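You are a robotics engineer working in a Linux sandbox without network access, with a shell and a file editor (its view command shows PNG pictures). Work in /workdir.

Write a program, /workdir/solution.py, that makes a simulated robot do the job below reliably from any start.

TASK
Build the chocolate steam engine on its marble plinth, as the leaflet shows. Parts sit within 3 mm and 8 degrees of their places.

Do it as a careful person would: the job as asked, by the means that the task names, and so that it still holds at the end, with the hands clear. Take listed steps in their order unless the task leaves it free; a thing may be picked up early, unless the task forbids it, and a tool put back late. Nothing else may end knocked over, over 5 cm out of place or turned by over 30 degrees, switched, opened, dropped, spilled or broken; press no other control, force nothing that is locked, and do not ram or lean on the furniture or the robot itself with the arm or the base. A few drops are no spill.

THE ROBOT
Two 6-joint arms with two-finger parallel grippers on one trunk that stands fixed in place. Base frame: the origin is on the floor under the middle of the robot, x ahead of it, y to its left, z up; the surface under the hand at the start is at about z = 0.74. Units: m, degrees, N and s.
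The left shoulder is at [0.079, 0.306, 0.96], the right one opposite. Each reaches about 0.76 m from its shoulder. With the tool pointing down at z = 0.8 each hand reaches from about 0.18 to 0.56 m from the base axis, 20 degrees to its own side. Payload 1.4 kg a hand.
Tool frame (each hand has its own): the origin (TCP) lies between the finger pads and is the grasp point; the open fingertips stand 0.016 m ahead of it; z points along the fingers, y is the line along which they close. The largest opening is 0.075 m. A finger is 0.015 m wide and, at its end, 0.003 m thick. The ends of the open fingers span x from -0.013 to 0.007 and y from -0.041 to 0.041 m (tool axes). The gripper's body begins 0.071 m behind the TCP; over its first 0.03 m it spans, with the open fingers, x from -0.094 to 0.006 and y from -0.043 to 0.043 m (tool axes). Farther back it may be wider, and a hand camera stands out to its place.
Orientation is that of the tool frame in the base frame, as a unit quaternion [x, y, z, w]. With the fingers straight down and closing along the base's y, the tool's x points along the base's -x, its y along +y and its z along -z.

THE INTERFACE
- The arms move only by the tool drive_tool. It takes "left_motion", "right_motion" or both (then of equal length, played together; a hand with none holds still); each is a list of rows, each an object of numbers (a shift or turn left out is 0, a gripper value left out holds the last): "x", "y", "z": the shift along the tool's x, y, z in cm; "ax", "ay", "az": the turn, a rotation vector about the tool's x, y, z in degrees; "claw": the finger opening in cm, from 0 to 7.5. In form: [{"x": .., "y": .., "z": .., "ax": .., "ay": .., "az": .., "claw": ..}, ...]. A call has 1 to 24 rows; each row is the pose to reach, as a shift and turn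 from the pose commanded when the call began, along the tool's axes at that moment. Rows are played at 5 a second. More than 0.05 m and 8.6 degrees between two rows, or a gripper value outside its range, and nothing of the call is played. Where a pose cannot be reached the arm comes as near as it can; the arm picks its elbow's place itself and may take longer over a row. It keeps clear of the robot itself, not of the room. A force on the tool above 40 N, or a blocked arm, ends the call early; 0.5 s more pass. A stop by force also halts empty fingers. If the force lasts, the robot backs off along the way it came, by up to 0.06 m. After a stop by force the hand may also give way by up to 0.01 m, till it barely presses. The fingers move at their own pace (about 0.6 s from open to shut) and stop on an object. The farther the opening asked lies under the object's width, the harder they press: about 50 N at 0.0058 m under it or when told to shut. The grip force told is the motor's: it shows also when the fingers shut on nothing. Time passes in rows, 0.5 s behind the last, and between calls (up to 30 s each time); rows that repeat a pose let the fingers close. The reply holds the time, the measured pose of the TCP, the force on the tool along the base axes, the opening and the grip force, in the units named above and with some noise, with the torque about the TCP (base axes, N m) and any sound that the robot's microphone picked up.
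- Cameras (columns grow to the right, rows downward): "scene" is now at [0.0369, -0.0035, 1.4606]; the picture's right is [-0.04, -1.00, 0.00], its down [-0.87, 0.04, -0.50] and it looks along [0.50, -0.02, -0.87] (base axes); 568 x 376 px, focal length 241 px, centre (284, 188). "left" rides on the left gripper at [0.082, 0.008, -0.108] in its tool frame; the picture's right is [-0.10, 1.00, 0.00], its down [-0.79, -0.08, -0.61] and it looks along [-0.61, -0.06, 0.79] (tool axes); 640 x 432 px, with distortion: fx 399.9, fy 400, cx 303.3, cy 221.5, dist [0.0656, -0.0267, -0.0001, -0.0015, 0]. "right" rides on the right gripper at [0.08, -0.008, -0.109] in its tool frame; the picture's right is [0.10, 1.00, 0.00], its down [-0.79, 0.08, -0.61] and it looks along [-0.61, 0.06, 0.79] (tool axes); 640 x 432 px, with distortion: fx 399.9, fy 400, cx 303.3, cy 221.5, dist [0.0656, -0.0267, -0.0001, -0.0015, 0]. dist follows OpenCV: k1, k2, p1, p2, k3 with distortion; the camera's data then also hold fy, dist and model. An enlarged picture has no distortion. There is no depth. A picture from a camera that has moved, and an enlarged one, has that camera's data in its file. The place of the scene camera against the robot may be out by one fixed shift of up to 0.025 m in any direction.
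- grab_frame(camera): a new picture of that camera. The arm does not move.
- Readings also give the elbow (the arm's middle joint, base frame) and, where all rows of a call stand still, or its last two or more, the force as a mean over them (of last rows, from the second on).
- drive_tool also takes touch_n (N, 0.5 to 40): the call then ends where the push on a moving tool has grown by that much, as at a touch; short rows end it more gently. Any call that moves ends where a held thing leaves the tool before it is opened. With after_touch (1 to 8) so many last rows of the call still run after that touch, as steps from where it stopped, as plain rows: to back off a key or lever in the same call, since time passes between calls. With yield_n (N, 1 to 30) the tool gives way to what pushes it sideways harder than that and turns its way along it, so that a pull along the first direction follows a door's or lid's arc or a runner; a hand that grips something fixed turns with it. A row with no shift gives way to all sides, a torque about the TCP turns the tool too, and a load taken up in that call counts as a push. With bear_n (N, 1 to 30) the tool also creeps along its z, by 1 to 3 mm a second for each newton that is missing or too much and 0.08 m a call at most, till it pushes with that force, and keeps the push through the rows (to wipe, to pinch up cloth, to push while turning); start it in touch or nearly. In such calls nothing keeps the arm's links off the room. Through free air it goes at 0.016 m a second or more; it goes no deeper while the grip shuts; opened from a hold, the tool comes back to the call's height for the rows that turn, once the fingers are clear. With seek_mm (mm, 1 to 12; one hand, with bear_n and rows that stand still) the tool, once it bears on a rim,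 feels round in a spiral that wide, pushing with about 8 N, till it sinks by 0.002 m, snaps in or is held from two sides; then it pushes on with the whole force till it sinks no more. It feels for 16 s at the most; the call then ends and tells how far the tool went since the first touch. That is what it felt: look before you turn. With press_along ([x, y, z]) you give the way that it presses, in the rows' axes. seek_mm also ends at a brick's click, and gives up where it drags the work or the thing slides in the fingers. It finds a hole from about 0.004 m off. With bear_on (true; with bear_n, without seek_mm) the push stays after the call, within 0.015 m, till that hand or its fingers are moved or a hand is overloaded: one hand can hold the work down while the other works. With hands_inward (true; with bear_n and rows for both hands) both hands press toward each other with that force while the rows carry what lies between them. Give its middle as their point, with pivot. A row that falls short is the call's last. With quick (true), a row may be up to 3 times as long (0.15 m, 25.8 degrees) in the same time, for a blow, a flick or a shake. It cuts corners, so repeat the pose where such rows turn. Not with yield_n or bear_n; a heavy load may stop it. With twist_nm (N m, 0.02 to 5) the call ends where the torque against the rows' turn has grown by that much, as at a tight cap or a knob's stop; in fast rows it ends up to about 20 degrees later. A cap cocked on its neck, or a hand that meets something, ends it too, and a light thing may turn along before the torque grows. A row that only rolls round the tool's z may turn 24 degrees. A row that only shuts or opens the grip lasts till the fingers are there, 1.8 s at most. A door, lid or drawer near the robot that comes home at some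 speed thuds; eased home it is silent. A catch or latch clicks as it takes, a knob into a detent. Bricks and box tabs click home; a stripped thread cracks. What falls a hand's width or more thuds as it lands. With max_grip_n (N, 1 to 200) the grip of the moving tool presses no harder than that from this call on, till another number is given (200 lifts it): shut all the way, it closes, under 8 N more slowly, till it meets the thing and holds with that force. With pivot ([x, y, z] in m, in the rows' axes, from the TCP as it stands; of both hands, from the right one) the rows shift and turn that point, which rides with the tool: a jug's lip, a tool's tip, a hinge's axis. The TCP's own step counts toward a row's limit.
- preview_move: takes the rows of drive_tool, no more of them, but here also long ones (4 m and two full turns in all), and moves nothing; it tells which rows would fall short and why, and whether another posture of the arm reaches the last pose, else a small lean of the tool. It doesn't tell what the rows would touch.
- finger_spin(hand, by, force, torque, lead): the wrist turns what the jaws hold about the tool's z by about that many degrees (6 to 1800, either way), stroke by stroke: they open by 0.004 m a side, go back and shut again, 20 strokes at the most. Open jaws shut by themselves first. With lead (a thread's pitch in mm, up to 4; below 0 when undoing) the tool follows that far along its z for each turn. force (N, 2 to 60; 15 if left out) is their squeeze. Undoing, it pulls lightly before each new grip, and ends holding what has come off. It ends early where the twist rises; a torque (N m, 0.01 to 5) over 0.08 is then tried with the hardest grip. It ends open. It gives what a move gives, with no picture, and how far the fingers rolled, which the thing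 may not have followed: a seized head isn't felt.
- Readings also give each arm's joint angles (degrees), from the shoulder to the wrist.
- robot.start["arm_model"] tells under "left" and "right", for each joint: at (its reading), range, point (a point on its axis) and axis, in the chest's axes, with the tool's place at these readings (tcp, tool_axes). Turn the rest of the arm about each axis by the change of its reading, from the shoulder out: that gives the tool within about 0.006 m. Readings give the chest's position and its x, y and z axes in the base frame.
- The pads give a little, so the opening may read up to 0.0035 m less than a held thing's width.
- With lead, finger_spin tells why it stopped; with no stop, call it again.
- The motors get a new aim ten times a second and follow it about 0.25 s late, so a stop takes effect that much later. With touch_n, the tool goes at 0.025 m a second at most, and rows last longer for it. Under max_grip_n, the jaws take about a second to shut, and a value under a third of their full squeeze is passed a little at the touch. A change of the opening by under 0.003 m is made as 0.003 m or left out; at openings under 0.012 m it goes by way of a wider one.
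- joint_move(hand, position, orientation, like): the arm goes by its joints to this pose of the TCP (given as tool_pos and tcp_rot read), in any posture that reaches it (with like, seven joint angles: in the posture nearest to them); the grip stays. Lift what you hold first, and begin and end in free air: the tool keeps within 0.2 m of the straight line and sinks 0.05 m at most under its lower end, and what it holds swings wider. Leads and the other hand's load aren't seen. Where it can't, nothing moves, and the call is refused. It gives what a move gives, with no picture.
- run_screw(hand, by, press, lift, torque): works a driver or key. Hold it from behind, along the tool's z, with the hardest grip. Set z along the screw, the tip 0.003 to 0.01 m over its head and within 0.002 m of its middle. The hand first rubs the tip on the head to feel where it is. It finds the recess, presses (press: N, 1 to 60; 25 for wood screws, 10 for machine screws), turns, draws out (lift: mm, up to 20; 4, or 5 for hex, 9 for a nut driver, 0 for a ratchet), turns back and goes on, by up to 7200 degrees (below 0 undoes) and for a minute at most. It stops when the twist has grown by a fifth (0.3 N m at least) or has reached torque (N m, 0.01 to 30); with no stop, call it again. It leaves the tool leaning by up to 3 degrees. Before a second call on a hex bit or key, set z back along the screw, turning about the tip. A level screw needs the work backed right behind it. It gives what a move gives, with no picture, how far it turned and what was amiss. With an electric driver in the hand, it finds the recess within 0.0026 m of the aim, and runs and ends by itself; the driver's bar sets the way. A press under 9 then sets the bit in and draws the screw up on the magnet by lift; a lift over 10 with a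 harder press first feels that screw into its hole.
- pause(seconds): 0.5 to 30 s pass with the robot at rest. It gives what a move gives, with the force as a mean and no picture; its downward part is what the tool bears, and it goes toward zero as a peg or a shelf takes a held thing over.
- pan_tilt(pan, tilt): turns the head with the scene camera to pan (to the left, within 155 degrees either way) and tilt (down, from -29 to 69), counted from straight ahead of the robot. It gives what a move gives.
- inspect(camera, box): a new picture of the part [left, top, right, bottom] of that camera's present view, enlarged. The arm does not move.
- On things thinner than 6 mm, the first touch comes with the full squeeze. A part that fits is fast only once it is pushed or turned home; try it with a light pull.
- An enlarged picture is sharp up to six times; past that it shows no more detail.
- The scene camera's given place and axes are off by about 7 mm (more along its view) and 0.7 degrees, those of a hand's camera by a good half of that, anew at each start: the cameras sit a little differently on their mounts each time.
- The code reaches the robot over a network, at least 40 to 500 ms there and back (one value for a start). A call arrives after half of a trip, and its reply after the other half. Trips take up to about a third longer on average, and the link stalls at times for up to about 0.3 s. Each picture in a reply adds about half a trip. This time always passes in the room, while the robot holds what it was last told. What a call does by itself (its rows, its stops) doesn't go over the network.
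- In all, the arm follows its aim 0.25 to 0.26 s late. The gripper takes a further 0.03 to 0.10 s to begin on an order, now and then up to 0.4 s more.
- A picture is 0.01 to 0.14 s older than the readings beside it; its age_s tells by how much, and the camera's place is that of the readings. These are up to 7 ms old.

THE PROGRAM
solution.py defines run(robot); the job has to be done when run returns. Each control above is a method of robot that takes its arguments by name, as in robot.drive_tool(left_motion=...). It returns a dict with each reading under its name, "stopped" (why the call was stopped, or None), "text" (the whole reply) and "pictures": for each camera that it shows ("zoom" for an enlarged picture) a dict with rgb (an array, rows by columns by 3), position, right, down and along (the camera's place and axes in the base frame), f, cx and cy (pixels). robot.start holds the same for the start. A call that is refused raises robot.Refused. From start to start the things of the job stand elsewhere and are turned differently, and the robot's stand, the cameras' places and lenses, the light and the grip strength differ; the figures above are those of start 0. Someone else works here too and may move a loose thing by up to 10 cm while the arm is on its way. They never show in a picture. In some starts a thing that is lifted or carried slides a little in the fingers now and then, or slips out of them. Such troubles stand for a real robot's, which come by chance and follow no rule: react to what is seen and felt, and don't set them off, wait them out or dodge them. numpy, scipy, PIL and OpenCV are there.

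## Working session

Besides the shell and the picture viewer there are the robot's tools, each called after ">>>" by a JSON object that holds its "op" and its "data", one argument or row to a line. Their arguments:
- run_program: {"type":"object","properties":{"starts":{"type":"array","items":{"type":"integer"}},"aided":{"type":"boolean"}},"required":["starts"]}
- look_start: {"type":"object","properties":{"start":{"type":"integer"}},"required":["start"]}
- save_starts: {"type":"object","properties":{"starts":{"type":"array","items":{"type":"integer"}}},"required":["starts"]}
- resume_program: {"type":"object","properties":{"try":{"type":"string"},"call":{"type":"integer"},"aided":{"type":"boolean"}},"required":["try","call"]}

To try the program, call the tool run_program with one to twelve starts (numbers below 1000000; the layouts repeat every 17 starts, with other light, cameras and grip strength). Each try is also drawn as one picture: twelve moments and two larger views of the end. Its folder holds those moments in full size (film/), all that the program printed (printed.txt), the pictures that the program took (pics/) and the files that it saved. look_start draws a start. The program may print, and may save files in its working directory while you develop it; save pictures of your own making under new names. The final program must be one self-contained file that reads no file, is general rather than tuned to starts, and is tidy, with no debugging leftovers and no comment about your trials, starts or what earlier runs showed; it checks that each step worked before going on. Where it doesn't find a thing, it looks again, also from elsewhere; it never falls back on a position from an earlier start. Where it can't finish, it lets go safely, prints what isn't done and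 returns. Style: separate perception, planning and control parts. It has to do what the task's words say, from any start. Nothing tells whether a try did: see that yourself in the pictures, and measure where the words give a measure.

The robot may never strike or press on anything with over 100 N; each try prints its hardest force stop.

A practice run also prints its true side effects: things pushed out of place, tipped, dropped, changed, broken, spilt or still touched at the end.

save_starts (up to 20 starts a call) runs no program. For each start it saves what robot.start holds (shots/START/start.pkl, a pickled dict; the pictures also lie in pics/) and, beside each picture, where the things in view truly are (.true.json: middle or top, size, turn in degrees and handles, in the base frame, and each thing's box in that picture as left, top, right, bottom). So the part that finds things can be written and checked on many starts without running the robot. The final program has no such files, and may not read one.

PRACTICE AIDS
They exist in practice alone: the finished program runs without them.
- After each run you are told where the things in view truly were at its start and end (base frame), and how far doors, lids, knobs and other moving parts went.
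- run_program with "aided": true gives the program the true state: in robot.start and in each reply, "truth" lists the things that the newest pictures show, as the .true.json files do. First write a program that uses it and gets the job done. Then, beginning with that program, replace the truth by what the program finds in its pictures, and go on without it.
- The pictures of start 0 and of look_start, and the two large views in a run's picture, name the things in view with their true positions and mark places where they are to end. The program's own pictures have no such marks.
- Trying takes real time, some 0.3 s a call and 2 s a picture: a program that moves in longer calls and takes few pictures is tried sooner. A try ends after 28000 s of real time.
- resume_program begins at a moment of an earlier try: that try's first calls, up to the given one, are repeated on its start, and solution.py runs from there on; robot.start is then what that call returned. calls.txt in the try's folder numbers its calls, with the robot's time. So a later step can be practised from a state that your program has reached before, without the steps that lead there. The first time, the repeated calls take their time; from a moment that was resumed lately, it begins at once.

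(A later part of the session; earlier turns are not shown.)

```bash
cd /workdir && cat src/80_task.py | head -420
```

```text
# ======================================================================================
# The job: watching
# ======================================================================================

class Watcher:
    """Keeps the scene, and the arms' models, true to what the cameras see."""

    def __init__(self, scene, head, arms):
        self.scene, self.head, self.arms = scene, head, arms
        self.doubts = {}

    def look(self, arm, focus, doubtful=None):
        """Locate the arm, and what it holds, from a picture; gives the view and, if it holds good, the fit."""
        view = arm.view(focus)
        self.scene.ground()
        fit = locate_camera(view, self.scene.things, doubtful)
        good = fit and fit.overall_support(fit.edges)[0] > 0.5
        if good:
            arm.model.learn(view.camera, fit.spread(view.camera))
        if fit:
            fit.undo([t for t in fit.edges if fit.support(t)[0] < 0.5 or t.kind is PLINTH] if good else fit.slots)
        self.scene.reseat()
        if arm.held:
            locate_held(view, arm.held, arm.model.mount, self.scene.things)
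        if good:
            self._watch_seats(view, fit)
        return view, fit if good else None

    def _watch_seats(self, view, fit):
        """Count for each seated part how many pictures in a row have failed to show it where they should."""
        for thing in [t for t in fit.edges if t.seat and not self.scene.is_covered(t)]:
            share, count = fit.support(thing)
            if count > 2 * FEW_EDGES:
                amiss = share < 0.5 and seems_absent(view, thing, self.scene.without(thing), share)
                self.doubts[thing] = self.doubts.get(thing, 0) + 1 if amiss else 0

    def suspect(self, pictures=2):
        """A seated part that so many of the latest pictures have cast doubt on, if there is one."""
        return next((t for t in self.scene.things if t.seat and self.doubts.get(t, 0) >= pictures), None)

    def look_at_engine(self, arm, focus):
        """Look, and make sure that the engine stands where it did; gives the view and the number of its edges."""
        view, fit = self.look(arm, focus)
        fit = fit or Fit(view, self.scene.things, self.scene.engine(), [], reaches=[1.2 * MM])
        share, count = fit.overall_support(self.scene.engine())
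        if share < 0.35 and count > 2 * FEW_EDGES:
            raise SceneChanged("the engine is not where it was")
        return view, count

    def look_past(self, arm, focus):
        """Look at the engine; if the part in the hand hides it, also with that part held to either side."""
        if self.look_at_engine(arm, focus)[1] < 4 * FEW_EDGES:
            start, tools = arm.q, moved(arm.tool, np.outer(BOTH, 45 * MM * self.scene.first(PLINTH).pose[:3, 1]))
            goals, room = arm.model.joints(tools)
            clear = clearance(tools, arm.balls(arm.gap), self.scene.obstacles, 12 * MM) > 10 * MM
            for goal in goals[(room > 0) & clear]:
                arm.travel(goal)
                self.look_at_engine(arm, focus)
            arm.travel(start)

    def visit(self, arm, target, distance, count, margin, blockers=()):
        """Bring the hand camera to that many places in turn from which it sees the target."""
        for goal in viewpoints(arm.model, self.scene.obstacles, target, distance, count, margin, blockers):
            arm.travel(goal, margin=margin - 12 * MM)
            yield

    def look_round(self, arm, thing):
        """Views of a part whose pose is in doubt: from where the hand is, and then from other sides."""
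        yield self.look(arm, thing.centre, thing)[0]
        for _ in self.visit(arm, thing.centre, 0.23, 3, 45 * MM, self.scene.without(thing)):
            yield self.look(arm, thing.centre, thing)[0]

    @staticmethod
    def _rival_poses(view, earlier, thing, others):
        """The ways in which a part may lie, as things with their merits, by this view and the earlier ones."""
        near, aloft = [view.project(thing.centre)], is_aloft(thing)
        finder = functools.partial(Finder, view, thing.kind, others, aloft=aloft)
        level = thing.corners[:, 2].min() if aloft else None
        merits = finder(level=level).candidates(near, rival=thing, most=10) or finder().candidates()
        if earlier and all(borne_out(view, guess, others) < 0.5 for guess in merits):
            merits |= finder(propped=True, level=level).candidates(near, most=10)
        for guess in merits:
            if sum(way_up_is_right(each, guess, others) for each in earlier + [view]) < 0:
                guess.pose = guess.pose @ OVERTURNED
            merits[guess] *= np.prod([borne_out(old, guess, others) for old in earlier])
        return merits

    def identify(self, arm, thing):
        """Look at a loose part with an open mind, till it is plain how it lies; it may also have been moved."""
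        others, earlier, seen = self.scene.without(thing), [], False
        for view in self.look_round(arm, thing):
            merits = self._rival_poses(view, earlier, thing, others)
            earlier.append(view)
            if merits:
                best, seen = max(merits, key=merits.get), True
                thing.pose = thing.kind.nearest_twin(best.pose, thing.pose)
                thing.spread = resting_spread(thing, 2 * MM, 3 * DEG, tilt=2 * DEG)
                plain = all(alike(guess, best) or merit < 0.8 * merits[best] for guess, merit in merits.items())
                way_up_seen = any(way_up_is_right(each, best, others) for each in earlier)
                if plain and way_up_seen and borne_out(view, best, others) > 0.55 and not is_aloft(thing):
                    return
            elif not seen and len(earlier) > 1:
                break
        if not seen:
            self.scene.things.remove(thing)
            raise SceneChanged(f"the {thing.kind.name} is not where it was")
        if is_aloft(thing):
            triangulate(earlier, thing, others)

    def examine(self, arm, thing):
        """Go and look at a loose part from nearby."""
        next(self.visit(arm, thing.centre, 0.23, 1, 45 * MM, self.scene.without(thing)), None)
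        self.identify(arm, thing)

    def sits(self, arm, thing, seat, sureness=0.0):
        """Whether the pictures, and how sure it was before, speak for a part sitting there.

        If not, it is loose again, or missing.
        """
        seen, self.doubts[thing] = False, 0
        for view in self.look_round(arm, thing):
            verdict, T = judge_seating(view, self.scene, thing, seat)
            sureness += verdict
            if T is not None:
                thing.pose, seen = T, True
            if abs(sureness) >= 1:
                break
        if sureness >= 0:
            thing.seat, thing.spread = seat, SEATED_SPREAD
            self.scene.reseat()
        else:
            thing.seat, thing.spread = None, level_spread(thing.pose, 2 * MM, 2 * MM, 3 * DEG, 3 * DEG)
            if not seen:
                self.scene.things.remove(thing)
        return sureness >= 0

    def check_seat(self, arm, thing, seat, sureness=0.0):
        if not self.sits(arm, thing, seat, sureness):
            raise SceneChanged(f"the {thing.kind.name} doesn't sit in its place")

    def inspect_engine(self, arm):
        """Look the engine over from three sides for missing parts, and closely at any that doesn't show seated."""
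        target, parts = self.scene.first(PLINTH).centre + 50 * MM * Z, self.scene.engine()[1:]
        sureness = {thing: 0.0 for thing in parts if not self.scene.is_covered(thing)}
        for _ in self.visit(arm, target, 0.28, 3, 50 * MM):
            if self.scene.missing(PARTS):
                self.scene.search_engine(self.look(arm, target)[0])
            view, _ = self.look_at_engine(arm, target)
            for thing in sureness:
                sureness[thing] += judge_seating(view, self.scene, thing, thing.seat)[0]
        for thing in [t for t in sureness if sureness[t] < 1]:
            self.check_seat(arm, thing, thing.seat, 0.5 if sureness[thing] > -0.5 else 0.0)

    def look_into(self, arm, seat):
        """Look whether a missing part is in or on that seat after all; tells whether it is."""
        thing = Thing(self.scene.seat_pose(seat), seat.kind.shape, SEATED_SPREAD, seat.kind)
        self.scene.things.append(thing)
        self.sits(arm, thing, seat, -0.15)
        return thing in self.scene.things

    def follow(self, arm, thing):
        """Refine where a part is that should not have moved; tells whether it is still there."""
        view, fit = self.look(arm, thing.centre)
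        share, count = fit.support(thing) if fit and thing in fit.edges else (0, FEW_EDGES)
        if share < 0.5 and count >= FEW_EDGES:
            believed = thing.pose
            share, count = locate_body(view, thing, self.scene.things, [believed], 6 * MM)
            if share < 0.45 or count < FEW_EDGES:
                thing.pose = believed
        return share >= 0.45 or count < FEW_EDGES

    def survey(self):
        """Bring the scene up to date with the scene camera; the arms have to be parked."""
        view = self.head.view()
        if self.scene.first(PLINTH):
            distance = self.scene.relocate_engine(view)
            for arm in self.arms:
                arm.model.shake(min(distance / 2, 4 * MM))
            self.scene.forget_unseen(view)
        else:
            self.scene.things = []
            self.scene.search(view, FIXTURES, doubt=15 * MM)
            if not self.scene.first(PLINTH):
                self.head.look_elsewhere()
                raise Trouble("the plinth is nowhere to be seen")
            self.scene.level(view)
            self.scene.fence(view)
        self.scene.search(view, FIXTURES + self.not_in_hand())

    def not_in_hand(self):
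        return without_each(PARTS, [arm.held.kind for arm in self.arms if arm.held])

    def measure_hand(self, arm):
        """Find how the camera sits on the hand; tells whether it could."""
        if arm.gap < WIDEST - 2 * MM:
            arm.open(WIDEST)
        mount = measure_mount(arm.view(bare=True), arm.gap)
        if mount is not None:
            arm.model.mount, arm.model.mount_measured = mount, True
        return arm.model.mount_measured

    def calibrate(self, arm):
        """Learn the arm's errors by looking at the plinth from several sides."""
        target = self.scene.first(PLINTH).centre
        for _ in self.visit(arm, target, 0.28, 3, 70 * MM):
            if not arm.model.mount_measured:
                self.measure_hand(arm)
            self.look_at_engine(arm, target)

    def sweep(self, arm, kind):
        """Search that arm's half of the table for a part with the hand camera."""
        for x, y in itertools.product((0.35, 0.65), ARM_BASE[arm.side][1] + np.array([-0.2, 0, 0.2])):
            target = np.array([x, y, TABLE_Z])
            for _ in self.visit(arm, target, 0.3, 1, 70 * MM):
                view = self.look(arm, target)[0]
                for propped in (False, True):
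                    self.scene.search(view, [k for k in self.not_in_hand() if k is kind], propped=propped)
            if self.scene.loose(kind):
                return


# ======================================================================================
# The job: building
# ======================================================================================

PRESS_N, MOST_ASIDE = 2.5, 2.3 * MM
SETBACKS = Trouble, ValueError, LookupError  # the latter two come from fits and plans that have nothing to go on
MOST_TROUBLES, MOST_DETOURS = 24, 8
NUDGES = np.array([(0, 0), (0, 0), (1.8, 0), (-1.8, 0), (0, 1.5), (0, -1.5)]) * MM


class Builder:
    """Builds the engine, part by part, checking each step and starting over on a part where one fails."""

    def __init__(self, robot):
        rig, self.scene = Rig(robot), Scene()
        self.arms = {side: Arm(rig, self.scene, side) for side in SIDES}
        self.watcher = Watcher(self.scene, Head(rig), list(self.arms.values()))
        self.active, self.origin = None, None
        self.models = [arm.model for arm in self.arms.values()]
        self.uncalibrated, self.sited, self.inspected = list(self.arms.values()), False, True
        self.failures, self.detours, self.straightened, self.passed_over = [], 0, [], []

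    def use(self, side):
        """Park whichever arm is not that one."""
        for arm in self.arms.values():
            if arm.side != side and np.abs(arm.q - parked(arm.side)).max() > 10 * DEG:
                arm.travel(parked(arm.side))
        self.active = self.arms.get(side)
        return self.active

    def planner(self, thing):
        seats = [seat for seat in self.scene.open_seats() if seat.kind is thing.kind]
        return TransferPlanner(self.scene, self.models, thing, seats, self.failures, self.active and self.active.side,
                               self.detours)

    @contextlib.contextmanager
    def attempt(self, arm, tool):
        """If what is done with the tool at that pose fails, later plans are to shun it."""
        try:
            yield
        except Trouble:
            self.failures.append((arm.side, tool))
            raise

    def count_detour(self, kind):
        self.detours += 1
        if self.detours > MOST_DETOURS:
            raise Trouble(f"the {kind.name} doesn't get any nearer to its place")

    # ---- sliding things

    def reach_for(self, thing, transfer):
        """Bring the open fingers round the plinth or a part that sits on it; gives the arm."""
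        arm = self.use(transfer.side)
        arm.travel(arm.model.joints(drawn_back(transfer.taking(thing), HOVER))[0], transfer.grasp.opening)
        for distance in (0.6 * HOVER, 0.25 * HOVER, 0):
            self.watcher.look_at_engine(arm, transfer.taking(thing)[:3, 3])
            goal = drawn_back(transfer.taking(thing), distance)
            arm.line(goal, 6 * MM, touch_n=GUARD_N)
            arm.settle(goal, 1.2 * MM, 2 * MM)
        return arm

    def slide_plinth(self, transfer):
        """Take the bare plinth by a pillar and slide it; everything is then measured anew."""
        plinth = self.scene.first(PLINTH)
        arm = self.reach_for(plinth, transfer)
        try:
            arm.close(PLINTH.grip_n)
            if abs(arm.gap - transfer.grasp.width) < 4 * MM:
                arm.haul(blend(plinth.pose, transfer.goal, OVERSHOOT) @ inv(plinth.pose) @ arm.tool)
        finally:
            plinth.pose = levelled(arm.tool @ inv(transfer.grasp.tool), TABLE_Z)
            arm.open(transfer.grasp.opening)
        arm.line(drawn_back(arm.tool, HOVER))
        self.use(None)
        self.scene.things.remove(plinth)
        self.uncalibrated = list(self.arms.values())
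        for model in self.models:
            model.shake(3 * MM)
        self.watcher.survey()

    def crooked_part(self):
        """A seated part that the play in the engine has left too far aside, if there is one."""
        seated = [t for t in map(self.scene.occupant, SEATS) if t and t not in self.passed_over]
        return next((t for t in seated if self.scene.aside(t) > MOST_ASIDE and self.straightened.count(t) < 2), None)

    def straighten(self, thing):
        """If more looks bear it out and there is room, take hold of such a part and shift it to its true place."""
        self.passed_over.append(thing)
        arm = self.use(nearer_side(thing.centre))
        for _ in self.watcher.visit(arm, thing.centre, 0.23, 2, 45 * MM, self.scene.without(thing)):
            self.watcher.look_at_engine(arm, thing.centre)
            if self.scene.aside(thing) < 0.9 * MOST_ASIDE:
                return
        if transfer := self.planner(thing).plan_shift(-self.scene.drift(thing)):
            self.straightened.append(self.passed_over.pop())
            arm = self.reach_for(thing, transfer)
            self.close_on(arm, thing, transfer)
            try:
                grip = transfer.grip(thing, arm.tool)
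                thing.pose = arm.tool @ grip
                arm.settle(moved(arm.tool, -self.scene.drift(thing)), 0.7 * MM, 3 * MM, grip[:3, 3], 3 * DEG, 2)
                thing.pose = arm.tool @ grip
            finally:
                arm.open(transfer.grasp.opening)
            arm.line(drawn_back(arm.tool, HOVER))
            self.watcher.check_seat(arm, thing, thing.seat)

    def drag(self, arm, thing, tool, pull):
        """Bear on a part with the shut fingertips, and draw it along."""
        planned = thing.centre
        arm.travel(arm.model.joints(moved(tool, LIFT * Z))[0], 0)
        for height in (10 * MM, 0):
            if not self.watcher.follow(arm, thing):
                raise SceneChanged(f"the {thing.kind.name} has moved")
            arm.line(moved(tool, thing.centre - planned + height * Z), 6 * MM, free=height > 0, touch_n=GUARD_N)
        arm.bear(-PRESS_N)
        arm.line(moved(arm.tool, pull), 4 * MM, free=False)
        arm.rest()
        thing.pose = moved(thing.pose, pull)
        arm.line(moved(arm.tool, LIFT * Z))
        arm.open(WIDEST)
        self.watcher.examine(arm, thing)
        self.count_detour(thing.kind)

    # ---- taking a part

    def wanted(self):
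        """The loose parts to take next, in order: any that lie on the engine, then those of the present step."""
        kinds, loose = [seat.kind for seat in self.scene.open_seats()], self.scene.loose()
        here = self.active.tool[:3, 3] if self.active else np.zeros(3)
        due = sorted((t for t in loose if t.kind in kinds and not is_aloft(t)),
                     key=lambda t: (kinds.index(t.kind), np.linalg.norm(t.centre - here)))
        return list(filter(is_aloft, loose)) + due

    def search(self):
        """Look for the missing parts of the present step with the hand cameras: on the table, then in their seats."""
        seats = self.scene.open_seats()
        for kind, side in itertools.product(dict.fromkeys(seat.kind for seat in seats), SIDES):
            self.watcher.sweep(self.use(side), kind)
            if self.wanted():
                return
        for seat in seats:
            if self.watcher.look_into(self.use(nearer_side(self.scene.seat_pose(seat)[:3, 3])), seat):
                return
        raise Trouble(f"the {seats[0].kind.name} is nowhere to be seen")

    def choose(self):
        """A wanted part, and the first carry of its way to its seat, or None if it has none."""
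        parts = self.wanted()
        for thing in parts:
            if transfer := self.planner(thing).plan():
                return thing, transfer
        return parts[self.detours % len(parts)], None

    def hover_over(self, thing, transfer):
        """Bring a hand over the part, planning anew till what it sees bears the plan out; gives that plan."""
        for attempt in range(5):
            arm, tool = self.use(transfer.side), transfer.taking(thing)
            arm.travel(arm.model.joints(drawn_back(tool, HOVER))[0], transfer.grasp.opening)
            if attempt == 0 or not self.watcher.follow(arm, thing):
                self.watcher.identify(arm, thing)
            distance, angle = pose_gap(arm.tool, drawn_back(transfer.taking(thing), HOVER))
            if pose_gap(tool, transfer.taking(thing))[1] > 20 * DEG or not self.planner(thing).allows(transfer):
                transfer = self.planner(thing).plan()
                if transfer is None:
                    break
            elif distance < 12 * MM and angle < 10 * DEG:
                return transfer
        raise Trouble(f"there is no way to take the {thing.kind.name} to its place")

    def close_on(self, arm, thing, transfer):
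        """Shut the fingers on the part, the more exactly placed the less they overlap it."""
        tool, leeway = transfer.taking(thing), (1.5 if transfer.grasp.risk < 0.5 else 1) * MM
        arm.settle(tool, leeway, leeway, turn=3 * DEG, tries=4)
        arm.close(thing.kind.grip_n)
        if not -4.5 * MM < arm.gap - transfer.grasp.width < 2.5 * MM:
            arm.open(transfer.grasp.opening)
            raise Trouble(f"the fingers have not closed squarely on the {thing.kind.name}")

    def take(self, thing, transfer):
        """Pick a loose part up."""
        transfer = self.hover_over(thing, transfer)
        arm = self.active
        with self.attempt(arm, transfer.taking(thing)):
            for distance, leeway in ((0.6 * HOVER, 2 * MM), (0, 1 * MM)):
                goal = drawn_back(transfer.taking(thing), distance)
                arm.line(goal, touch_n=GUARD_N)
                arm.settle(goal, leeway, leeway)
                if not self.watcher.follow(arm, thing):
                    raise SceneChanged(f"the {thing.kind.name} has moved")
            self.close_on(arm, thing, transfer)
        self.scene.things.remove(thing)
        self.origin, grip = thing.pose, transfer.grip(thing, arm.tool)
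        arm.hold(Held(grip, thing.shape, kind=thing.kind, anchor=grip, width=max(transfer.grasp.width, arm.gap + MM)))
        arm.line(moved(arm.tool, LIFT * Z))
        self.watcher.look(arm, apply(arm.tool, arm.held.centre))
```

```bash
cd /workdir && sed -n 420,640p src/80_task.py
```

```text
        self.watcher.look(arm, apply(arm.tool, arm.held.centre))

    def fetch(self):
        """Pick the next part up or, if a close look shows that it lies too far out for that, drag it nearer."""
        thing, transfer = self.choose()
        if transfer is None or is_precarious(thing, transfer):
            arm = self.use(nearer_side(thing.centre))
            self.watcher.examine(arm, thing)
            planner = self.planner(thing)
            transfer = planner.plan()
            near = [seat for seat in planner.seats if pose_gap(thing.pose, self.scene.seat_pose(seat))[0] < 8 * MM]
            if transfer is None and near and self.watcher.sits(arm, thing, near[0]):
                return
            if not is_aloft(thing) and (transfer is None or (is_precarious(thing, transfer) and self.detours < 3)):
                if stroke := dragging_stroke(arm.model, thing, self.scene.without(thing)):
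                    return self.drag(arm, thing, *stroke)
            if transfer is None:
                raise Trouble(f"the {thing.kind.name} is out of reach")
        self.take(thing, transfer)

    # ---- leaving a part

    def bring_over(self, arm, goal):
        tool = goal @ inv(arm.held.pose)
        arm.travel(clear_above(arm.model, tool, arm.balls(arm.gap), self.scene.things))

    def aim(self, arm, goal, height):
        """Hold the part that far over its goal (a function, as it is refined), as nearly as the camera can tell."""
        for _ in range(4):
            tool = moved(goal(), height * Z) @ inv(arm.held.pose)
            if pose_gap(arm.tool, tool)[0] > 4 * MM:
                arm.line(tool, 6 * MM, touch_n=GUARD_N)
                if arm.miss(tool)[0][2] < -9 * MM:
                    raise Trouble(f"something is in the way of the {arm.held.kind.name}")
            arm.settle(tool, 0.7 * MM, 1.5 * MM, arm.held.pose[:3, 3])
            self.watcher.look_at_engine(arm, goal()[:3, 3])
            offset, angle = arm.held.kind.misfit(arm.tool @ arm.held.pose, goal())
            if np.linalg.norm(offset[:2]) < 1.1 * MM and angle < 1.5 * DEG:
                return

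    def come_down(self, arm, goal, height):
        """If the part's way down to that far over its goal is narrow, go it slowly and where it is widest."""
        tool = goal() @ inv(arm.held.pose)
        aside, narrow = way_down(tool, arm.balls(arm.gap), self.scene.without(self.scene.first(PLINTH)), height)
        if narrow > height + 7 * MM:
            self.aim(arm, lambda: moved(goal(), aside), min(narrow, (arm.tool - tool)[2, 3]))
            if not arm.creep(moved(goal(), aside + height * Z) @ inv(arm.held.pose), arm.held.pose[:3, 3]):
                raise Trouble(f"something is in the way of the {arm.held.kind.name}")

    def sink(self, arm, goal, height):
        """Let the part down to that far over its goal, pressing gently if it sticks; tells whether it got there."""
        tool, foot = moved(goal, height * Z) @ inv(arm.held.pose), arm.held.pose[:3, 3]
        arm.line(tool, 3 * MM, free=False, touch_n=GUARD_N)
        if arm.miss(tool, foot)[0][2] < -2 * MM:
            arm.press(PRESS_N)
        return arm.miss(tool, foot)[0][2] > -2.3 * MM

    def lower(self, arm, goal, entry):
        """Let the part down past its guides, which begin that far over its goal; tells whether they have caught it."""
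        if entry < 7 * MM or self.sink(arm, goal(), entry - 4.5 * MM):
            self.sink(arm, goal(), -0.3 * MM)
        self.watcher.look_at_engine(arm, goal()[:3, 3])
        offset, angle = arm.held.kind.misfit(arm.tool @ arm.held.pose, goal())
        across, up = 2.5 * MM if entry < 5 * MM else 4 * MM, np.clip(entry - 3 * MM, 2.5 * MM, 5 * MM)
        return np.linalg.norm(offset[:2]) < across and offset[2] < up and angle < 10 * DEG

    def release(self, arm, T):
        """Let go of the part, which is to come to rest at that pose, and draw the hand back; gives the part."""
        thing = Thing(T, arm.held.shape, level_spread(T, 1.5 * MM, 1.5 * MM, 3 * DEG, 3 * DEG), arm.held.kind)
        opening = parting_gap(arm.tool, arm.held.width, self.scene.things)
        self.scene.things.append(thing)
        arm.open(opening)
        arm.line(drawn_back(arm.tool, HOVER))
        return thing

    def set_aside(self, arm, goal):
        """Put the part in the hand down on the table, from just over it if the fingers reach lower than it does."""
        self.bring_over(arm, goal)
        room = clearance(goal @ inv(arm.held.pose), hand_balls(arm.gap + SPARE_TO_LEAVE), self.scene.boards, 1.5 * MM)
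        for height, stride in ((20 * MM, 6 * MM), (7 * MM, 6 * MM), (-room, 3 * MM)):
            self.watcher.look(arm, goal[:3, 3])
            arm.line(moved(goal, height * Z) @ inv(arm.held.pose), stride, free=height > MOST_DROP, touch_n=GUARD_N)
        self.watcher.identify(arm, self.release(arm, goal))

    def fit(self, arm, seat, goal_now):
        """Put the part in the hand into its seat, at that pose or sliding down from it."""
        relative, nudge = inv(self.scene.seat_pose(seat)) @ goal_now, np.zeros(3)
        entry = max(seat.entry * MM - relative[2, 3], 0)

        def goal():
            return moved(self.scene.best_place(seat) @ relative, nudge)

        self.bring_over(arm, goal())
        self.watcher.look_past(arm, goal()[:3, 3])
        if doubtful := self.watcher.suspect(pictures=1):
            self.watcher.check_seat(arm, doubtful, doubtful.seat)
            self.bring_over(arm, goal())
            self.watcher.look_past(arm, goal()[:3, 3])
        self.come_down(arm, goal, entry + 4 * MM)
        sight = unit((goal()[:3, 3] - (arm.tool @ arm.model.mount)[:3, 3]) * (1, 1, 0))
        for along, across in NUDGES:
            nudge = along * sight + across * np.cross(Z, sight)
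            self.aim(arm, goal, entry + 4 * MM)
            if self.lower(arm, goal, entry):
                return self.watcher.check_seat(arm, self.release(arm, moved(goal(), -relative[2, 3] * Z - nudge)), seat)
            height = (arm.tool @ arm.held.pose)[2, 3] - goal()[2, 3]
            arm.line(moved(arm.tool, max(entry + 4 * MM - height, 3 * MM) * Z), 5 * MM)
        self.failures.append((arm.side, goal() @ inv(arm.held.pose)))
        raise Trouble(f"the {seat.kind.name} doesn't go into its place")

    def carry(self, arm):
        """Take the part in the hand to its seat or, for another grasp, to a free place on the table."""
        grasp = Grasp(inv(arm.held.pose), arm.held.width)
        transfer = self.planner(arm.held).plan((arm.side, grasp))
        if transfer is None:
            self.failures += 2 * [(arm.side, self.origin @ grasp.tool)]
            self.set_aside(arm, self.origin)
            raise Trouble("the grasp was of no use")
        if transfer.seat:
            with self.attempt(arm, transfer.goal @ grasp.tool):
                self.fit(arm, transfer.seat, transfer.goal)
            self.detours, self.passed_over = 0, []
        else:
            kind = arm.held.kind
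            self.set_aside(arm, transfer.goal)
            self.count_detour(kind)

    # ---- the whole job

    def near_engine(self):
        """Whether the working hand is close enough to the parts on the engine to have upset one."""
        seated = [t for t in self.scene.things if t.seat]
        return bool(self.active) and any(np.linalg.norm(t.centre - self.active.tool[:3, 3]) < 0.1 for t in seated)

    def advance(self):
        """Do the next thing that the job needs."""
        holding = self.active and self.active.held
        if self.uncalibrated:
            self.watcher.calibrate(self.use(self.uncalibrated[0].side))
            self.uncalibrated.pop(0)
        elif not self.sited:
            self.sited = True
            if transfer := better_site(self.scene, self.models):
                self.slide_plinth(transfer)
        elif not holding and (thing := self.watcher.suspect()):
            self.watcher.check_seat(self.use(nearer_side(thing.centre)), thing, thing.seat)
        elif not self.inspected and not holding:
            self.watcher.inspect_engine(self.use(nearer_side(self.scene.first(PLINTH).centre)))
            self.inspected = True
        elif not holding and (thing := self.crooked_part()):
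            self.straighten(thing)
            self.inspected = bool(self.scene.open_seats())
        elif holding:
            self.carry(self.active)
            self.inspected = self.inspected and bool(self.scene.open_seats())
        elif self.wanted():
            self.fetch()
        elif self.scene.open_seats():
            self.search()

    def recover(self, trouble):
        """Get the hand clear after some trouble, and look the table over."""
        arm = self.active
        if arm and arm.tool[2, 3] < TABLE_Z + 0.2:
            arm.bias_doubt = 0.7
            arm.line(moved(arm.tool, 25 * MM * Z) if arm.held else drawn_back(arm.tool, 35 * MM))
        for each in self.arms.values():
            each.regain_command()
        if isinstance(trouble, SceneChanged) or not (arm and arm.held):
            self.use(None)
            self.watcher.survey()
            self.active = arm
            self.inspected = self.inspected and not self.scene.missing(self.watcher.not_in_hand())

    def leave_off(self):
        """Set down what is still in a hand, and get both arms clear."""
        for _ in range(3):
            try:
                if self.active and self.active.held:
                    self.set_aside(self.active, self.origin)
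                return self.use(None)
            except SETBACKS as trouble:
                print(f"Trouble: {trouble}.")

    def build(self):
        for arm in self.arms.values():
            with contextlib.suppress(*SETBACKS):
                self.watcher.measure_hand(arm)
        pending, troubles = SceneChanged(), 0
        while (self.scene.open_seats() or not self.inspected or self.crooked_part()) and troubles < MOST_TROUBLES:
            try:
                if pending:
                    self.recover(pending)
                    pending = None
                self.advance()
            except SETBACKS as trouble:
                print(f"Trouble: {trouble}.")
                pending, troubles = trouble, troubles + 1
                self.inspected = self.inspected and not self.near_engine()
        self.leave_off()
        lacking = [seat.kind.name for seat in SEATS if not self.scene.occupant(seat)]
        print(f"Not in place: {', '.join(lacking)}." if lacking else "The engine is built.")


def run(robot):
    Builder(robot).build()
```

```bash
cd /workdir && cat src/60_grasping.py
```

```text
# ======================================================================================
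# Planning: grasps, and chains of them from where a part lies to its seat
# ======================================================================================

HOVER, LIFT, MOST_DROP = 45 * MM, 35 * MM, 6 * MM
SPARE_TO_TAKE, SPARE_TO_LEAVE = 10 * MM, 5 * MM
WIDEST, JAW_STEP, JAW_LEAD, PAD = 75 * MM, 3 * MM, 1.35 * MM, 8 * MM * Z
PAD_DEPTHS = (13, 0.6), (9, 0.2), (4, 0.0), (-2, 0.0)  # where the pads press, in mm ahead of the TCP, and the cost
REGRASP_COST, FAILURE_COST, BLIND_COST = 4.0, 3.0, 3.5
TO_CAMERA = nominal_mount("left")[:3, 3] * (1, 0, 1)
LINE_OF_SIGHT = np.column_stack([np.linspace(0.2, 0.85, 14)[:, None] * TO_CAMERA, np.zeros(14)])


def clearance(poses, balls, bodies, far, table=True):
    """For each pose, the least distance (at most far) of the balls that ride on it from the bodies and the table."""
    points = apply(poses, balls[:, :3])
    room = np.minimum(points[..., 2] - TABLE_Z - balls[:, 3] if table else np.full(points.shape[:-1], far), far)
    limit = np.broadcast_to(far + balls[:, 3], room.shape).ravel()
    flat = points.reshape(-1, 3)
    low, high = flat.min(0) - limit.max(), flat.max(0) + limit.max()
    for body in bodies:
        corners = body.corners
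        if (corners.max(0) > low).all() and (corners.min(0) < high).all():
            distance = body.shape.distance(apply(inv(body.pose), flat), limit)
            room = np.minimum(room, distance.reshape(room.shape) - balls[:, 3])
    return room.min(-1)


def part_balls(shape):
    points = shape.surface_points(max(5 * MM, shape.radius / 9))
    return np.column_stack([points, np.zeros(len(points))])


def way_out(tools):
    """The direction in which open fingers come to a part and leave it."""
    return unit(Z - tools[..., :3, 2])


def moved(T, by):
    return shift(by) @ T


def drawn_back(tools, distance):
    return moved(tools, distance * way_out(tools))


@dataclass(eq=False)
class Grasp:
    """The tool's pose in the part's frame; risk is the cost of its coming off if that pose is missed.

    askew is how the part turns, in the tool frame, as the fingers close.
    """
    tool: np.ndarray
    width: float
    cost: float = 0.0
    risk: float = 0.0
    askew: np.ndarray = field(default_factory=lambda: np.eye(4))
    spare: float = SPARE_TO_TAKE

    @property
    def opening(self):
        """The jaws shut in steps; from this opening one of them ends just far enough into a soft part to hold it."""
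        return min(self.width + JAW_LEAD + JAW_STEP * round((self.spare - JAW_LEAD) / JAW_STEP), WIDEST)


def overlap(shape, point, axis, width, tools):
    """By how much each of these tool poses may be missed before a pad is off the face that it is to press."""
    ways = turns_about(Y, 24)[:, :3, 2].T
    pad = np.array([(x, 0, z) for z, *ends in FINGER[:5, :3] for x in ends]) * MM
    margins = []
    for side in BOTH:
        contact = point + side * axis * width / 2
        apart = {p: np.maximum(p.low - contact, contact - p.high).max(initial=0) for p in shape.pieces}
        pieces = [p for p in apart if apart[p] < min(apart.values()) + 8 * MM]
        heights = [side * (piece.corners - contact) @ axis for piece in pieces]
        face = np.vstack([piece.corners[height > -0.7 * MM] for piece, height in zip(pieces, heights)])
        margins.append((pad @ ways).max(0) - (apply(inv(tools), face) @ ways).min(1))
    return np.min(margins, (0, 2))


@functools.cache
def grasps_of(kind, step):
    """All ways, step apart, to pinch a part so that only the pads touch it."""
    grasps = []
    for point, axis, width, cost in kind.pinches:
        point, width, across = np.array(point) * MM, width * MM, unit(np.cross(axis, Z if abs(axis[2]) < 0.7 else Y))
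        square = np.stack([across, axis, np.cross(across, axis)], 1)
        around = rot(np.arange(0, 2 * np.pi - 1e-6, step)[:, None] * axis) @ square
        for depth, shallow in PAD_DEPTHS:
            tools = pose(around, point) @ shift(np.array([0.3 * (13 - depth) - 1, 0, -depth]) * MM)
            tools = tools[clearance(tools, hand_balls(width), [Body(np.eye(4), kind.shape)], 1 * MM, False) > -0.8 * MM]
            if len(tools):
                risks = 3 * np.maximum(1 - overlap(kind.shape, point, axis, width, tools) / (12 * MM), 0) ** 2
                grasps += [Grasp(tool, width, cost + shallow, risk) for tool, risk in zip(tools, risks)]
    return grasps


def heights_above_table(tools, openings):
    """A quick estimate of how high the fingertips, and the hand's body with its camera, are."""
    up, height = tools[..., 2, :3], tools[..., 2, 3] - TABLE_Z
    tips = np.array([(3.5, 0, 15.5), (-6, 0, 13), (-18, 0, 0), (6, 0, 12)]) * MM
    bulk = np.array([(x, s * y, z) for x, y, z in ((-95, 45, -62), (6, 45, -62), (98, 18, -110)) for s in BOTH]) * MM
    return height + (up @ tips.T).min(-1) - np.abs(up[..., 1]) * openings / 2, height + (up @ bulk.T).min(-1)


def stakes(T):
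    """How much more a failed grasp counts where the part might be pushed out of reach."""
    out = min(np.linalg.norm((T[:3, 3] - base)[:2]) for base in ARM_BASE.values())
    return np.interp(out, (0.56, 0.68), (1, 6))


def hazard(risks, bulk_heights, room):
    """What may spoil the taking of a part: little overlap, the camera close to the table, the arm at its limits."""
    return risks + 1.5 * np.maximum(1 - bulk_heights / (12 * MM), 0) ** 2 + np.maximum(1 - room / (10 * DEG), 0) ** 2


def reaching_grasps(T, kind, models, most=400):
    """For a part at the edge of reach: the best pinches in fine steps, which may also come at it askew."""
    grasps = grasps_of(kind, 3 * DEG)
    turns = np.array([(a, 0, b) for a in range(-30, 31, 10) for b in range(-30, 31, 10) if np.hypot(a, b) < 33]) * DEG
    askew, angles = shift(PAD) @ pose(rot(turns)) @ shift(-PAD), np.linalg.norm(turns, axis=1)
    square = T @ kind.symmetries[:, None] @ np.array([g.tool for g in grasps])
    outward = np.max([square[..., :3, 2] @ unit((T[:3, 3] - base) * (1, 1, 0)) for base in ARM_BASE.values()], 0)
    s, g = np.nonzero((square[..., 2, 2] < -0.1) & (outward > 0.3))
    tools = square[s, g, None] @ askew
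    widths, costs, risks = np.array([(grasp.width, grasp.cost, grasp.risk) for grasp in grasps]).T[..., None]
    spares, risks = SPARE_TO_TAKE + 0.7 * np.minimum(widths, 40 * MM) * angles, risks + (angles / (25 * DEG)) ** 2
    tips, bulk = heights_above_table(tools, (widths + spares)[g])
    k, a = np.nonzero((tips > 1 * MM) & (bulk > 1 * MM))
    room = np.max([m.joints(tools[k, a], 1)[1] for m in models], 0)
    best = np.full(spares.shape, np.inf)
    np.minimum.at(best, (g[k], a), np.where(room > 2 * DEG, hazard(risks[g[k], a], bulk[k, a], room), np.inf))
    chosen = np.argsort(stakes(T) * best + costs, axis=None)[:min(most, np.isfinite(best).sum())]
    return [Grasp(grasps[k].tool, grasps[k].width, grasps[k].cost, risks[k, a], askew[a], spares[k, a])
            for k, a in zip(*np.unravel_index(chosen, best.shape))]


def crowding(room, wanted, least):
    return np.where(room > least, ((wanted - room) / (2.5 * MM)) ** 2, np.inf)


class Station:
    """A pose at which the part is taken or left, with the cost of each arm, grasp and symmetry there.

    The costs begin as low estimates; check works out the real ones of those that matter.
    """

    def __init__(self, planner, T, fee=0.0, seat=None, source=False):
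        self.planner, self.pose, self.fee, self.seat, self.source = planner, T, fee, seat, source
        self.frames = planner.taking if source else planner.holding
        self.openings = planner.openings if source else planner.widths + SPARE_TO_LEAVE
        self.least_height = -0.5 * MM if source or seat else -MOST_DROP
        self.cost = np.full((len(SIDES), len(self.frames), len(planner.kind.symmetries)), np.inf, np.float32)
        self.checked = np.zeros(self.cost.shape, bool)
        g, s = np.nonzero(self.frames[:, :3, 2] @ (T @ planner.kind.symmetries)[:, 2, :3].T < -0.15)
        high = np.minimum(*heights_above_table(self.tools(g, s), self.openings[g])) > self.least_height - 1 * MM
        g, s = g[high], s[high]
        tools = self.tools(g, s)
        for arm, model in enumerate(planner.models):
            q, room = inverse(model.side, moved(tools, -model.state[model.SHIFT]))
            fine = (room > -8 * DEG) & (np.abs(q[:, 4]) < 75 * DEG)
            self.cost[arm, g[fine], s[fine]] = 0.9 * self.posture_costs(g, tools, q, room + 8 * DEG)[fine]
        self.best, self.batch = self.cost.min(-1), 12

    def tools(self, g, s):
        return self.pose @ self.planner.kind.symmetries[s] @ self.frames[g]

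    def posture_costs(self, g, tools, q, room):
        """Upright hands with room at all joints work best; over a seat the camera should see well what matters."""
        tilt = np.arccos(np.clip(-tools[:, 2, 2], -1, 1))
        cost = (tilt / (45 * DEG)) ** 2 + (q[:, 4] / (55 * DEG)) ** 4 + 2 * np.maximum(1 - room / (15 * DEG), 0) ** 2
        if self.source:
            bulk = heights_above_table(tools, self.openings[g])[1]
            return cost + stakes(self.pose) * hazard(self.planner.risks[g], bulk, room)
        if self.seat:
            low_camera = np.maximum(self.seat.steep - tools[:, 2, :3] @ unit(TO_CAMERA), 0)
            uncentred = np.cross(tools[:, :3, 1], self.pose[:3, :3] @ self.seat.tight)
            return cost + 15 * low_camera ** 2 + 8 * np.sum(uncentred ** 2, 1)
        return cost

    def check(self, arm, priority):
        """Work out the real costs of the most promising unchecked choices of that arm."""
        order = np.where(self.checked[arm], np.inf, self.cost[arm] + priority[:, None])
        self.batch = min(2 * self.batch, 200)
        chosen = np.argsort(order, axis=None)[:self.batch]
        g, s = np.unravel_index(chosen[np.isfinite(order.ravel()[chosen])], order.shape)
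        self.cost[arm, g, s] = np.maximum(self.real_costs(arm, g, self.tools(g, s)), self.cost[arm, g, s])
        self.checked[arm, g, s], self.best = True, self.cost.min(-1)

    def real_costs(self, arm, g, tools):
        """What it costs that arm to come to these tool poses with these grasps, and to go away again."""
        planner, way = self.planner, way_out(tools)
        sweep = np.stack([moved(tools, by) for by in (0 * way, 0.2 * HOVER * way, 0.5 * HOVER * way, HOVER * way,
                                                      0.4 * LIFT * Z, LIFT * Z)])
        q, room = planner.models[arm].joints(sweep[[0, 3, 5]], 1)
        cost = self.posture_costs(g, tools, q[0], room.min(0)) + FAILURE_COST * planner.failures_near(arm, tools) ** 2
        sight = clearance(tools, LINE_OF_SIGHT, planner.obstacles, 6 * MM, False)
        cost += BLIND_COST * np.minimum(1 - sight / (6 * MM), 1)
        cost[(room.min(0) < 2 * DEG) | (np.abs(q[..., 4]).max(0) > 70 * DEG)] = np.inf
        sizes = np.round(np.column_stack([planner.widths[g], self.openings[g]]), 3)
        for width, opening in np.unique(sizes[np.isfinite(cost)], axis=0):
            these = np.flatnonzero((sizes == (width, opening)).all(1))
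            shut, apart = hand_balls(width), hand_balls(opening)
            for poses, balls, bodies, wanted, least in (
                    (sweep[:1], apart, planner.boards, 3 * MM, self.least_height),
                    (sweep[[0, 4, 5]], shut, planner.obstacles, 5 * MM, planner.least_room),
                    (sweep[:4], apart, [Body(self.pose, planner.kind.shape)], 1.5 * MM, -0.6 * MM),
                    (sweep[:4], apart, planner.obstacles, 3 * MM, -2.5 * MM if self.seat else 0)):
                these = these[np.isfinite(cost[these])]
                if len(these):
                    room = clearance(poses[:, these], balls, bodies, wanted, bodies is planner.boards).min(0)
                    cost[these] += crowding(room, wanted, least)
        return cost

    def choice(self, arm, g):
        """The best symmetry for that arm and grasp."""
        return int(self.cost[arm, g].argmin())


@dataclass(eq=False)
class Transfer:
    """One carry of a part: the arm, its grasp, the tool's pose to take it, and the part's pose where it is left."""
    side: str
    grasp: Grasp
    symmetry: np.ndarray
    goal: np.ndarray
    seat: Seat
    cost: float
    taking_cost: float

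    def taking(self, thing):
        return thing.pose @ self.symmetry @ self.grasp.tool @ self.grasp.askew

    def grip(self, thing, tool):
        """The part's pose in the tool frame once the fingers, closing at that pose, have squared and centred it."""
        planned = self.symmetry @ self.grasp.tool
        found = inv(tool) @ thing.pose @ planned
        squared = shift(PAD) @ pose(turn_between(found[:3, 1], Y)) @ shift(-PAD) @ found
        return moved(squared, -squared[1, 3] * Y) @ inv(planned)


class TransferPlanner:
    """Finds the cheapest chain of carries, by way of free places on the table, and gives the first of them."""

    def __init__(self, scene, models, thing, seats, failures=(), favoured=None, regrasps=0):
        self.scene, self.models, self.thing, self.kind, self.seats = scene, models, thing, thing.kind, seats
        self.boards = scene.boards
        self.obstacles = [t for t in scene.without(thing) if t.kind is not BOARD] + scene.bounds
        self.failures, self.regrasp_cost, self.least_room = failures, REGRASP_COST * (1 + regrasps), -0.3 * MM
        self.arm_fee = np.array([[0.0 if favoured in (None, side) else 0.4] for side in SIDES])
        corners, self.aloft = thing.corners, thing in scene.things and is_aloft(thing)
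        self.sunk = max((floor_height(corners, self.boards) - corners[:, 2]).max(), 0) * Z

    def failures_near(self, arm, tools):
        """How often this arm has failed at nearly each of these poses."""
        gaps = [pose_gap(tools, T) for side, T in self.failures if side == SIDES[arm]]
        return sum((distance < 8 * MM) & (angle < 20 * DEG) for distance, angle in gaps)

    def _use(self, grasps):
        self.grasps = grasps
        self.holding = np.array([g.tool for g in grasps])
        self.taking = np.array([g.tool @ g.askew for g in grasps])
        self.widths, self.openings = np.transpose([(g.width, g.opening) for g in grasps])
        self.fees, self.risks = np.transpose([(g.cost, g.risk) for g in grasps])

    def _grasps(self, step):
        """Pinches that many degrees apart; on the engine, where room is scarce, also with the jaws barely open."""
        grasps = grasps_of(self.kind, step * DEG)
        return grasps + [replace(g, cost=g.cost + 2, spare=SPARE_TO_LEAVE) for g in grasps if self.aloft]

    def _source(self):
        return Station(self, moved(self.thing.pose, self.sunk), source=True)

    def _seat_stations(self):
        return [Station(self, moved(self.scene.seat_pose(seat), height * MM * Z), (height / 5) ** 2, seat)
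                for seat in self.seats for height in (0, *seat.slides)]

    def _table_stations(self, rests):
        """For each pose of rest and each region of the table, the place with the most room round the part."""
        balls = part_balls(self.kind.shape)
        boards, others = self.boards, self.obstacles
        x, y = np.meshgrid(np.linspace(0.29, 0.62, 12), np.linspace(-0.5, 0.5, 36))
        places = np.stack([x, y, 0 * x + TABLE_Z], -1).reshape(6, 6, 3, 4, 3).swapaxes(1, 2).reshape(18, 24, 3)
        places[..., 2] = floor_height(places, boards)
        stations = []
        for rest in rests:
            poses = moved(rest, places)
            outline = apply(poses, self.kind.shape.centre + 1.3 * (balls[::3, :3] - self.kind.shape.centre))
            flat = (floor_height(outline, boards) == places[..., 2:]).all(-1) & (outline[..., 0].min(-1) > 0.23)
            room = np.zeros(flat.shape)
            room[flat] = clearance(poses[flat], balls[::3], others, 50 * MM, False)
            fees = 2 * (1 - room / (50 * MM)) ** 2 + 0.5 * (places[..., 2] > TABLE_Z) + 2 * (rest[2, 2] < 0.9)
            fees[room < 15 * MM] = np.inf
            stations += [Station(self, poses[region, k], fees[region, k] + self.regrasp_cost)
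                         for region, k in enumerate(fees.argmin(1)) if np.isfinite(fees[region, k])]
        return stations

    def _cheapest(self, start, stations, direct):
        """The cheapest chain by the present costs, as (station, arm, grasp, cost of the rest of the chain by grasp)."""
        best = np.array([station.best for station in stations])
        fees = np.array([station.fee for station in stations])[:, None, None]
        final = np.array([direct or station.seat is not None for station in stations])
        leaving = [np.where(final[:, None, None], best + fees, np.inf)]
        for _ in range(0 if final.all() else 3):
            onward = (best + self.fees + self.risks + leaving[-1].min(0)).min((1, 2), keepdims=True)
            leaving.append(best + fees + np.where(final[:, None, None], 0, onward))
        chain, here, taking = [], None, start + self.arm_fee
        for options in reversed(leaving):
            total = taking + self.fees + options
            k, arm, g = np.unravel_index(total.argmin(), total.shape)
            chain.append((here, stations[k], arm, g, total[k, arm, g], (self.fees + options[k])[arm],
                          (self.fees + taking)[arm]))
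            here, taking = stations[k], best[k] + self.risks
            if final[k]:
                break
        return chain

    def _solve(self, source, start, stations, direct=False, most=np.inf):
        """The first carry of the cheapest chain, which ends at a seat or, if direct, at any of the stations."""
        for _ in range(300):
            chain = self._cheapest(source.best if source else start, stations, direct)
            if not chain[0][4] < most:
                return None
            unchecked = [(station, arm, priority) for origin, goal, arm, g, _, after, before in chain
                         for station, priority in ((origin or source, after), (goal, before))
                         if station and not station.checked[arm, g, station.choice(arm, g)]]
            if not unchecked:
                _, goal, arm, g, cost = chain[0][:5]
                symmetries = self.kind.symmetries
                return Transfer(SIDES[arm], self.grasps[g], symmetries[source.choice(arm, g) if source else 0],
                                goal.pose @ symmetries[goal.choice(arm, g)], goal.seat, float(cost),
                                float(source.best[arm, g]) if source else 0.0)
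            for station, arm, priority in unchecked:
                station.check(arm, priority)
        return None

    def allows(self, transfer):
        """Whether the part, as it lies now, can still be taken as that carry has it."""
        self._use([transfer.grasp])
        tool = moved(transfer.taking(self.thing), self.sunk)
        return self._source().real_costs(SIDES.index(transfer.side), [0], tool[None])[0] < transfer.cost + 1

    def plan(self, in_hand=None):
        """The first carry, or None. in_hand is the (side, grasp) that already holds the part.

        A part that has no seat yet, or is in the hand and has no way to one, is to be left on the table.
        """
        self.least_room = -1.5 * MM if in_hand else -0.3 * MM
        rests = list(self.kind.rests(self.kind.downs, 30 * DEG))
        stages = [(15, [], REGRASP_COST + 2), (15, rests[:1], 12), (5, rests[:1], 40), (15, rests, np.inf)]
        plans = []
        for step, rests, good_enough in stages if self.seats else stages[-1:]:
            grasps = self._grasps(step)
            if in_hand:
                grasps = [in_hand[1]] + grasps
            elif good_enough > 12 and stakes(self.thing.pose) > 1:
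                grasps = grasps + reaching_grasps(moved(self.thing.pose, self.sunk), self.kind, self.models)
            self._use(grasps)
            source = None if in_hand else self._source()
            start = np.full((len(SIDES), len(grasps)), np.inf)
            if in_hand:
                start[SIDES.index(in_hand[0]), 0] = 0
            stations = self._seat_stations() + (self._table_stations(np.concatenate(rests)) if rests else [])
            plans += filter(None, [self._solve(source, start, stations, direct=not self.seats)])
            if plans and min(p.cost for p in plans) < good_enough:
                break
        if in_hand and not plans:
            return self._solve(None, start, stations, direct=True)
        return min(plans, key=lambda p: p.cost, default=None)

    def seating_cost(self, most):
        """The cost, but no more than most, of putting the part into its seat with the best of all grasps."""
        self._use(grasps_of(self.kind, 15 * DEG))
        transfer = self._solve(None, np.zeros((len(SIDES), len(self.grasps))), self._seat_stations(), most=most)
        return transfer.cost if transfer else most

    def plan_slide(self, poses, fees):
        """The best way to take hold of the thing and slide it to one of these poses, or None."""
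        self._use(self._grasps(15))
        return self._solve(self._source(), None, [Station(self, T, fee) for T, fee in zip(poses, fees)], direct=True)

    def plan_shift(self, by):
        """The best way to take hold of a seated part and shift it a little, if may be along the fingers' closing."""
        self._use(self._grasps(5))
        seat = replace(self.thing.seat, tight=0.6 * unit(by) @ self.thing.pose[:3, :3])
        return self._solve(self._source(), None, [Station(self, moved(self.thing.pose, by), seat=seat)], most=15)
```

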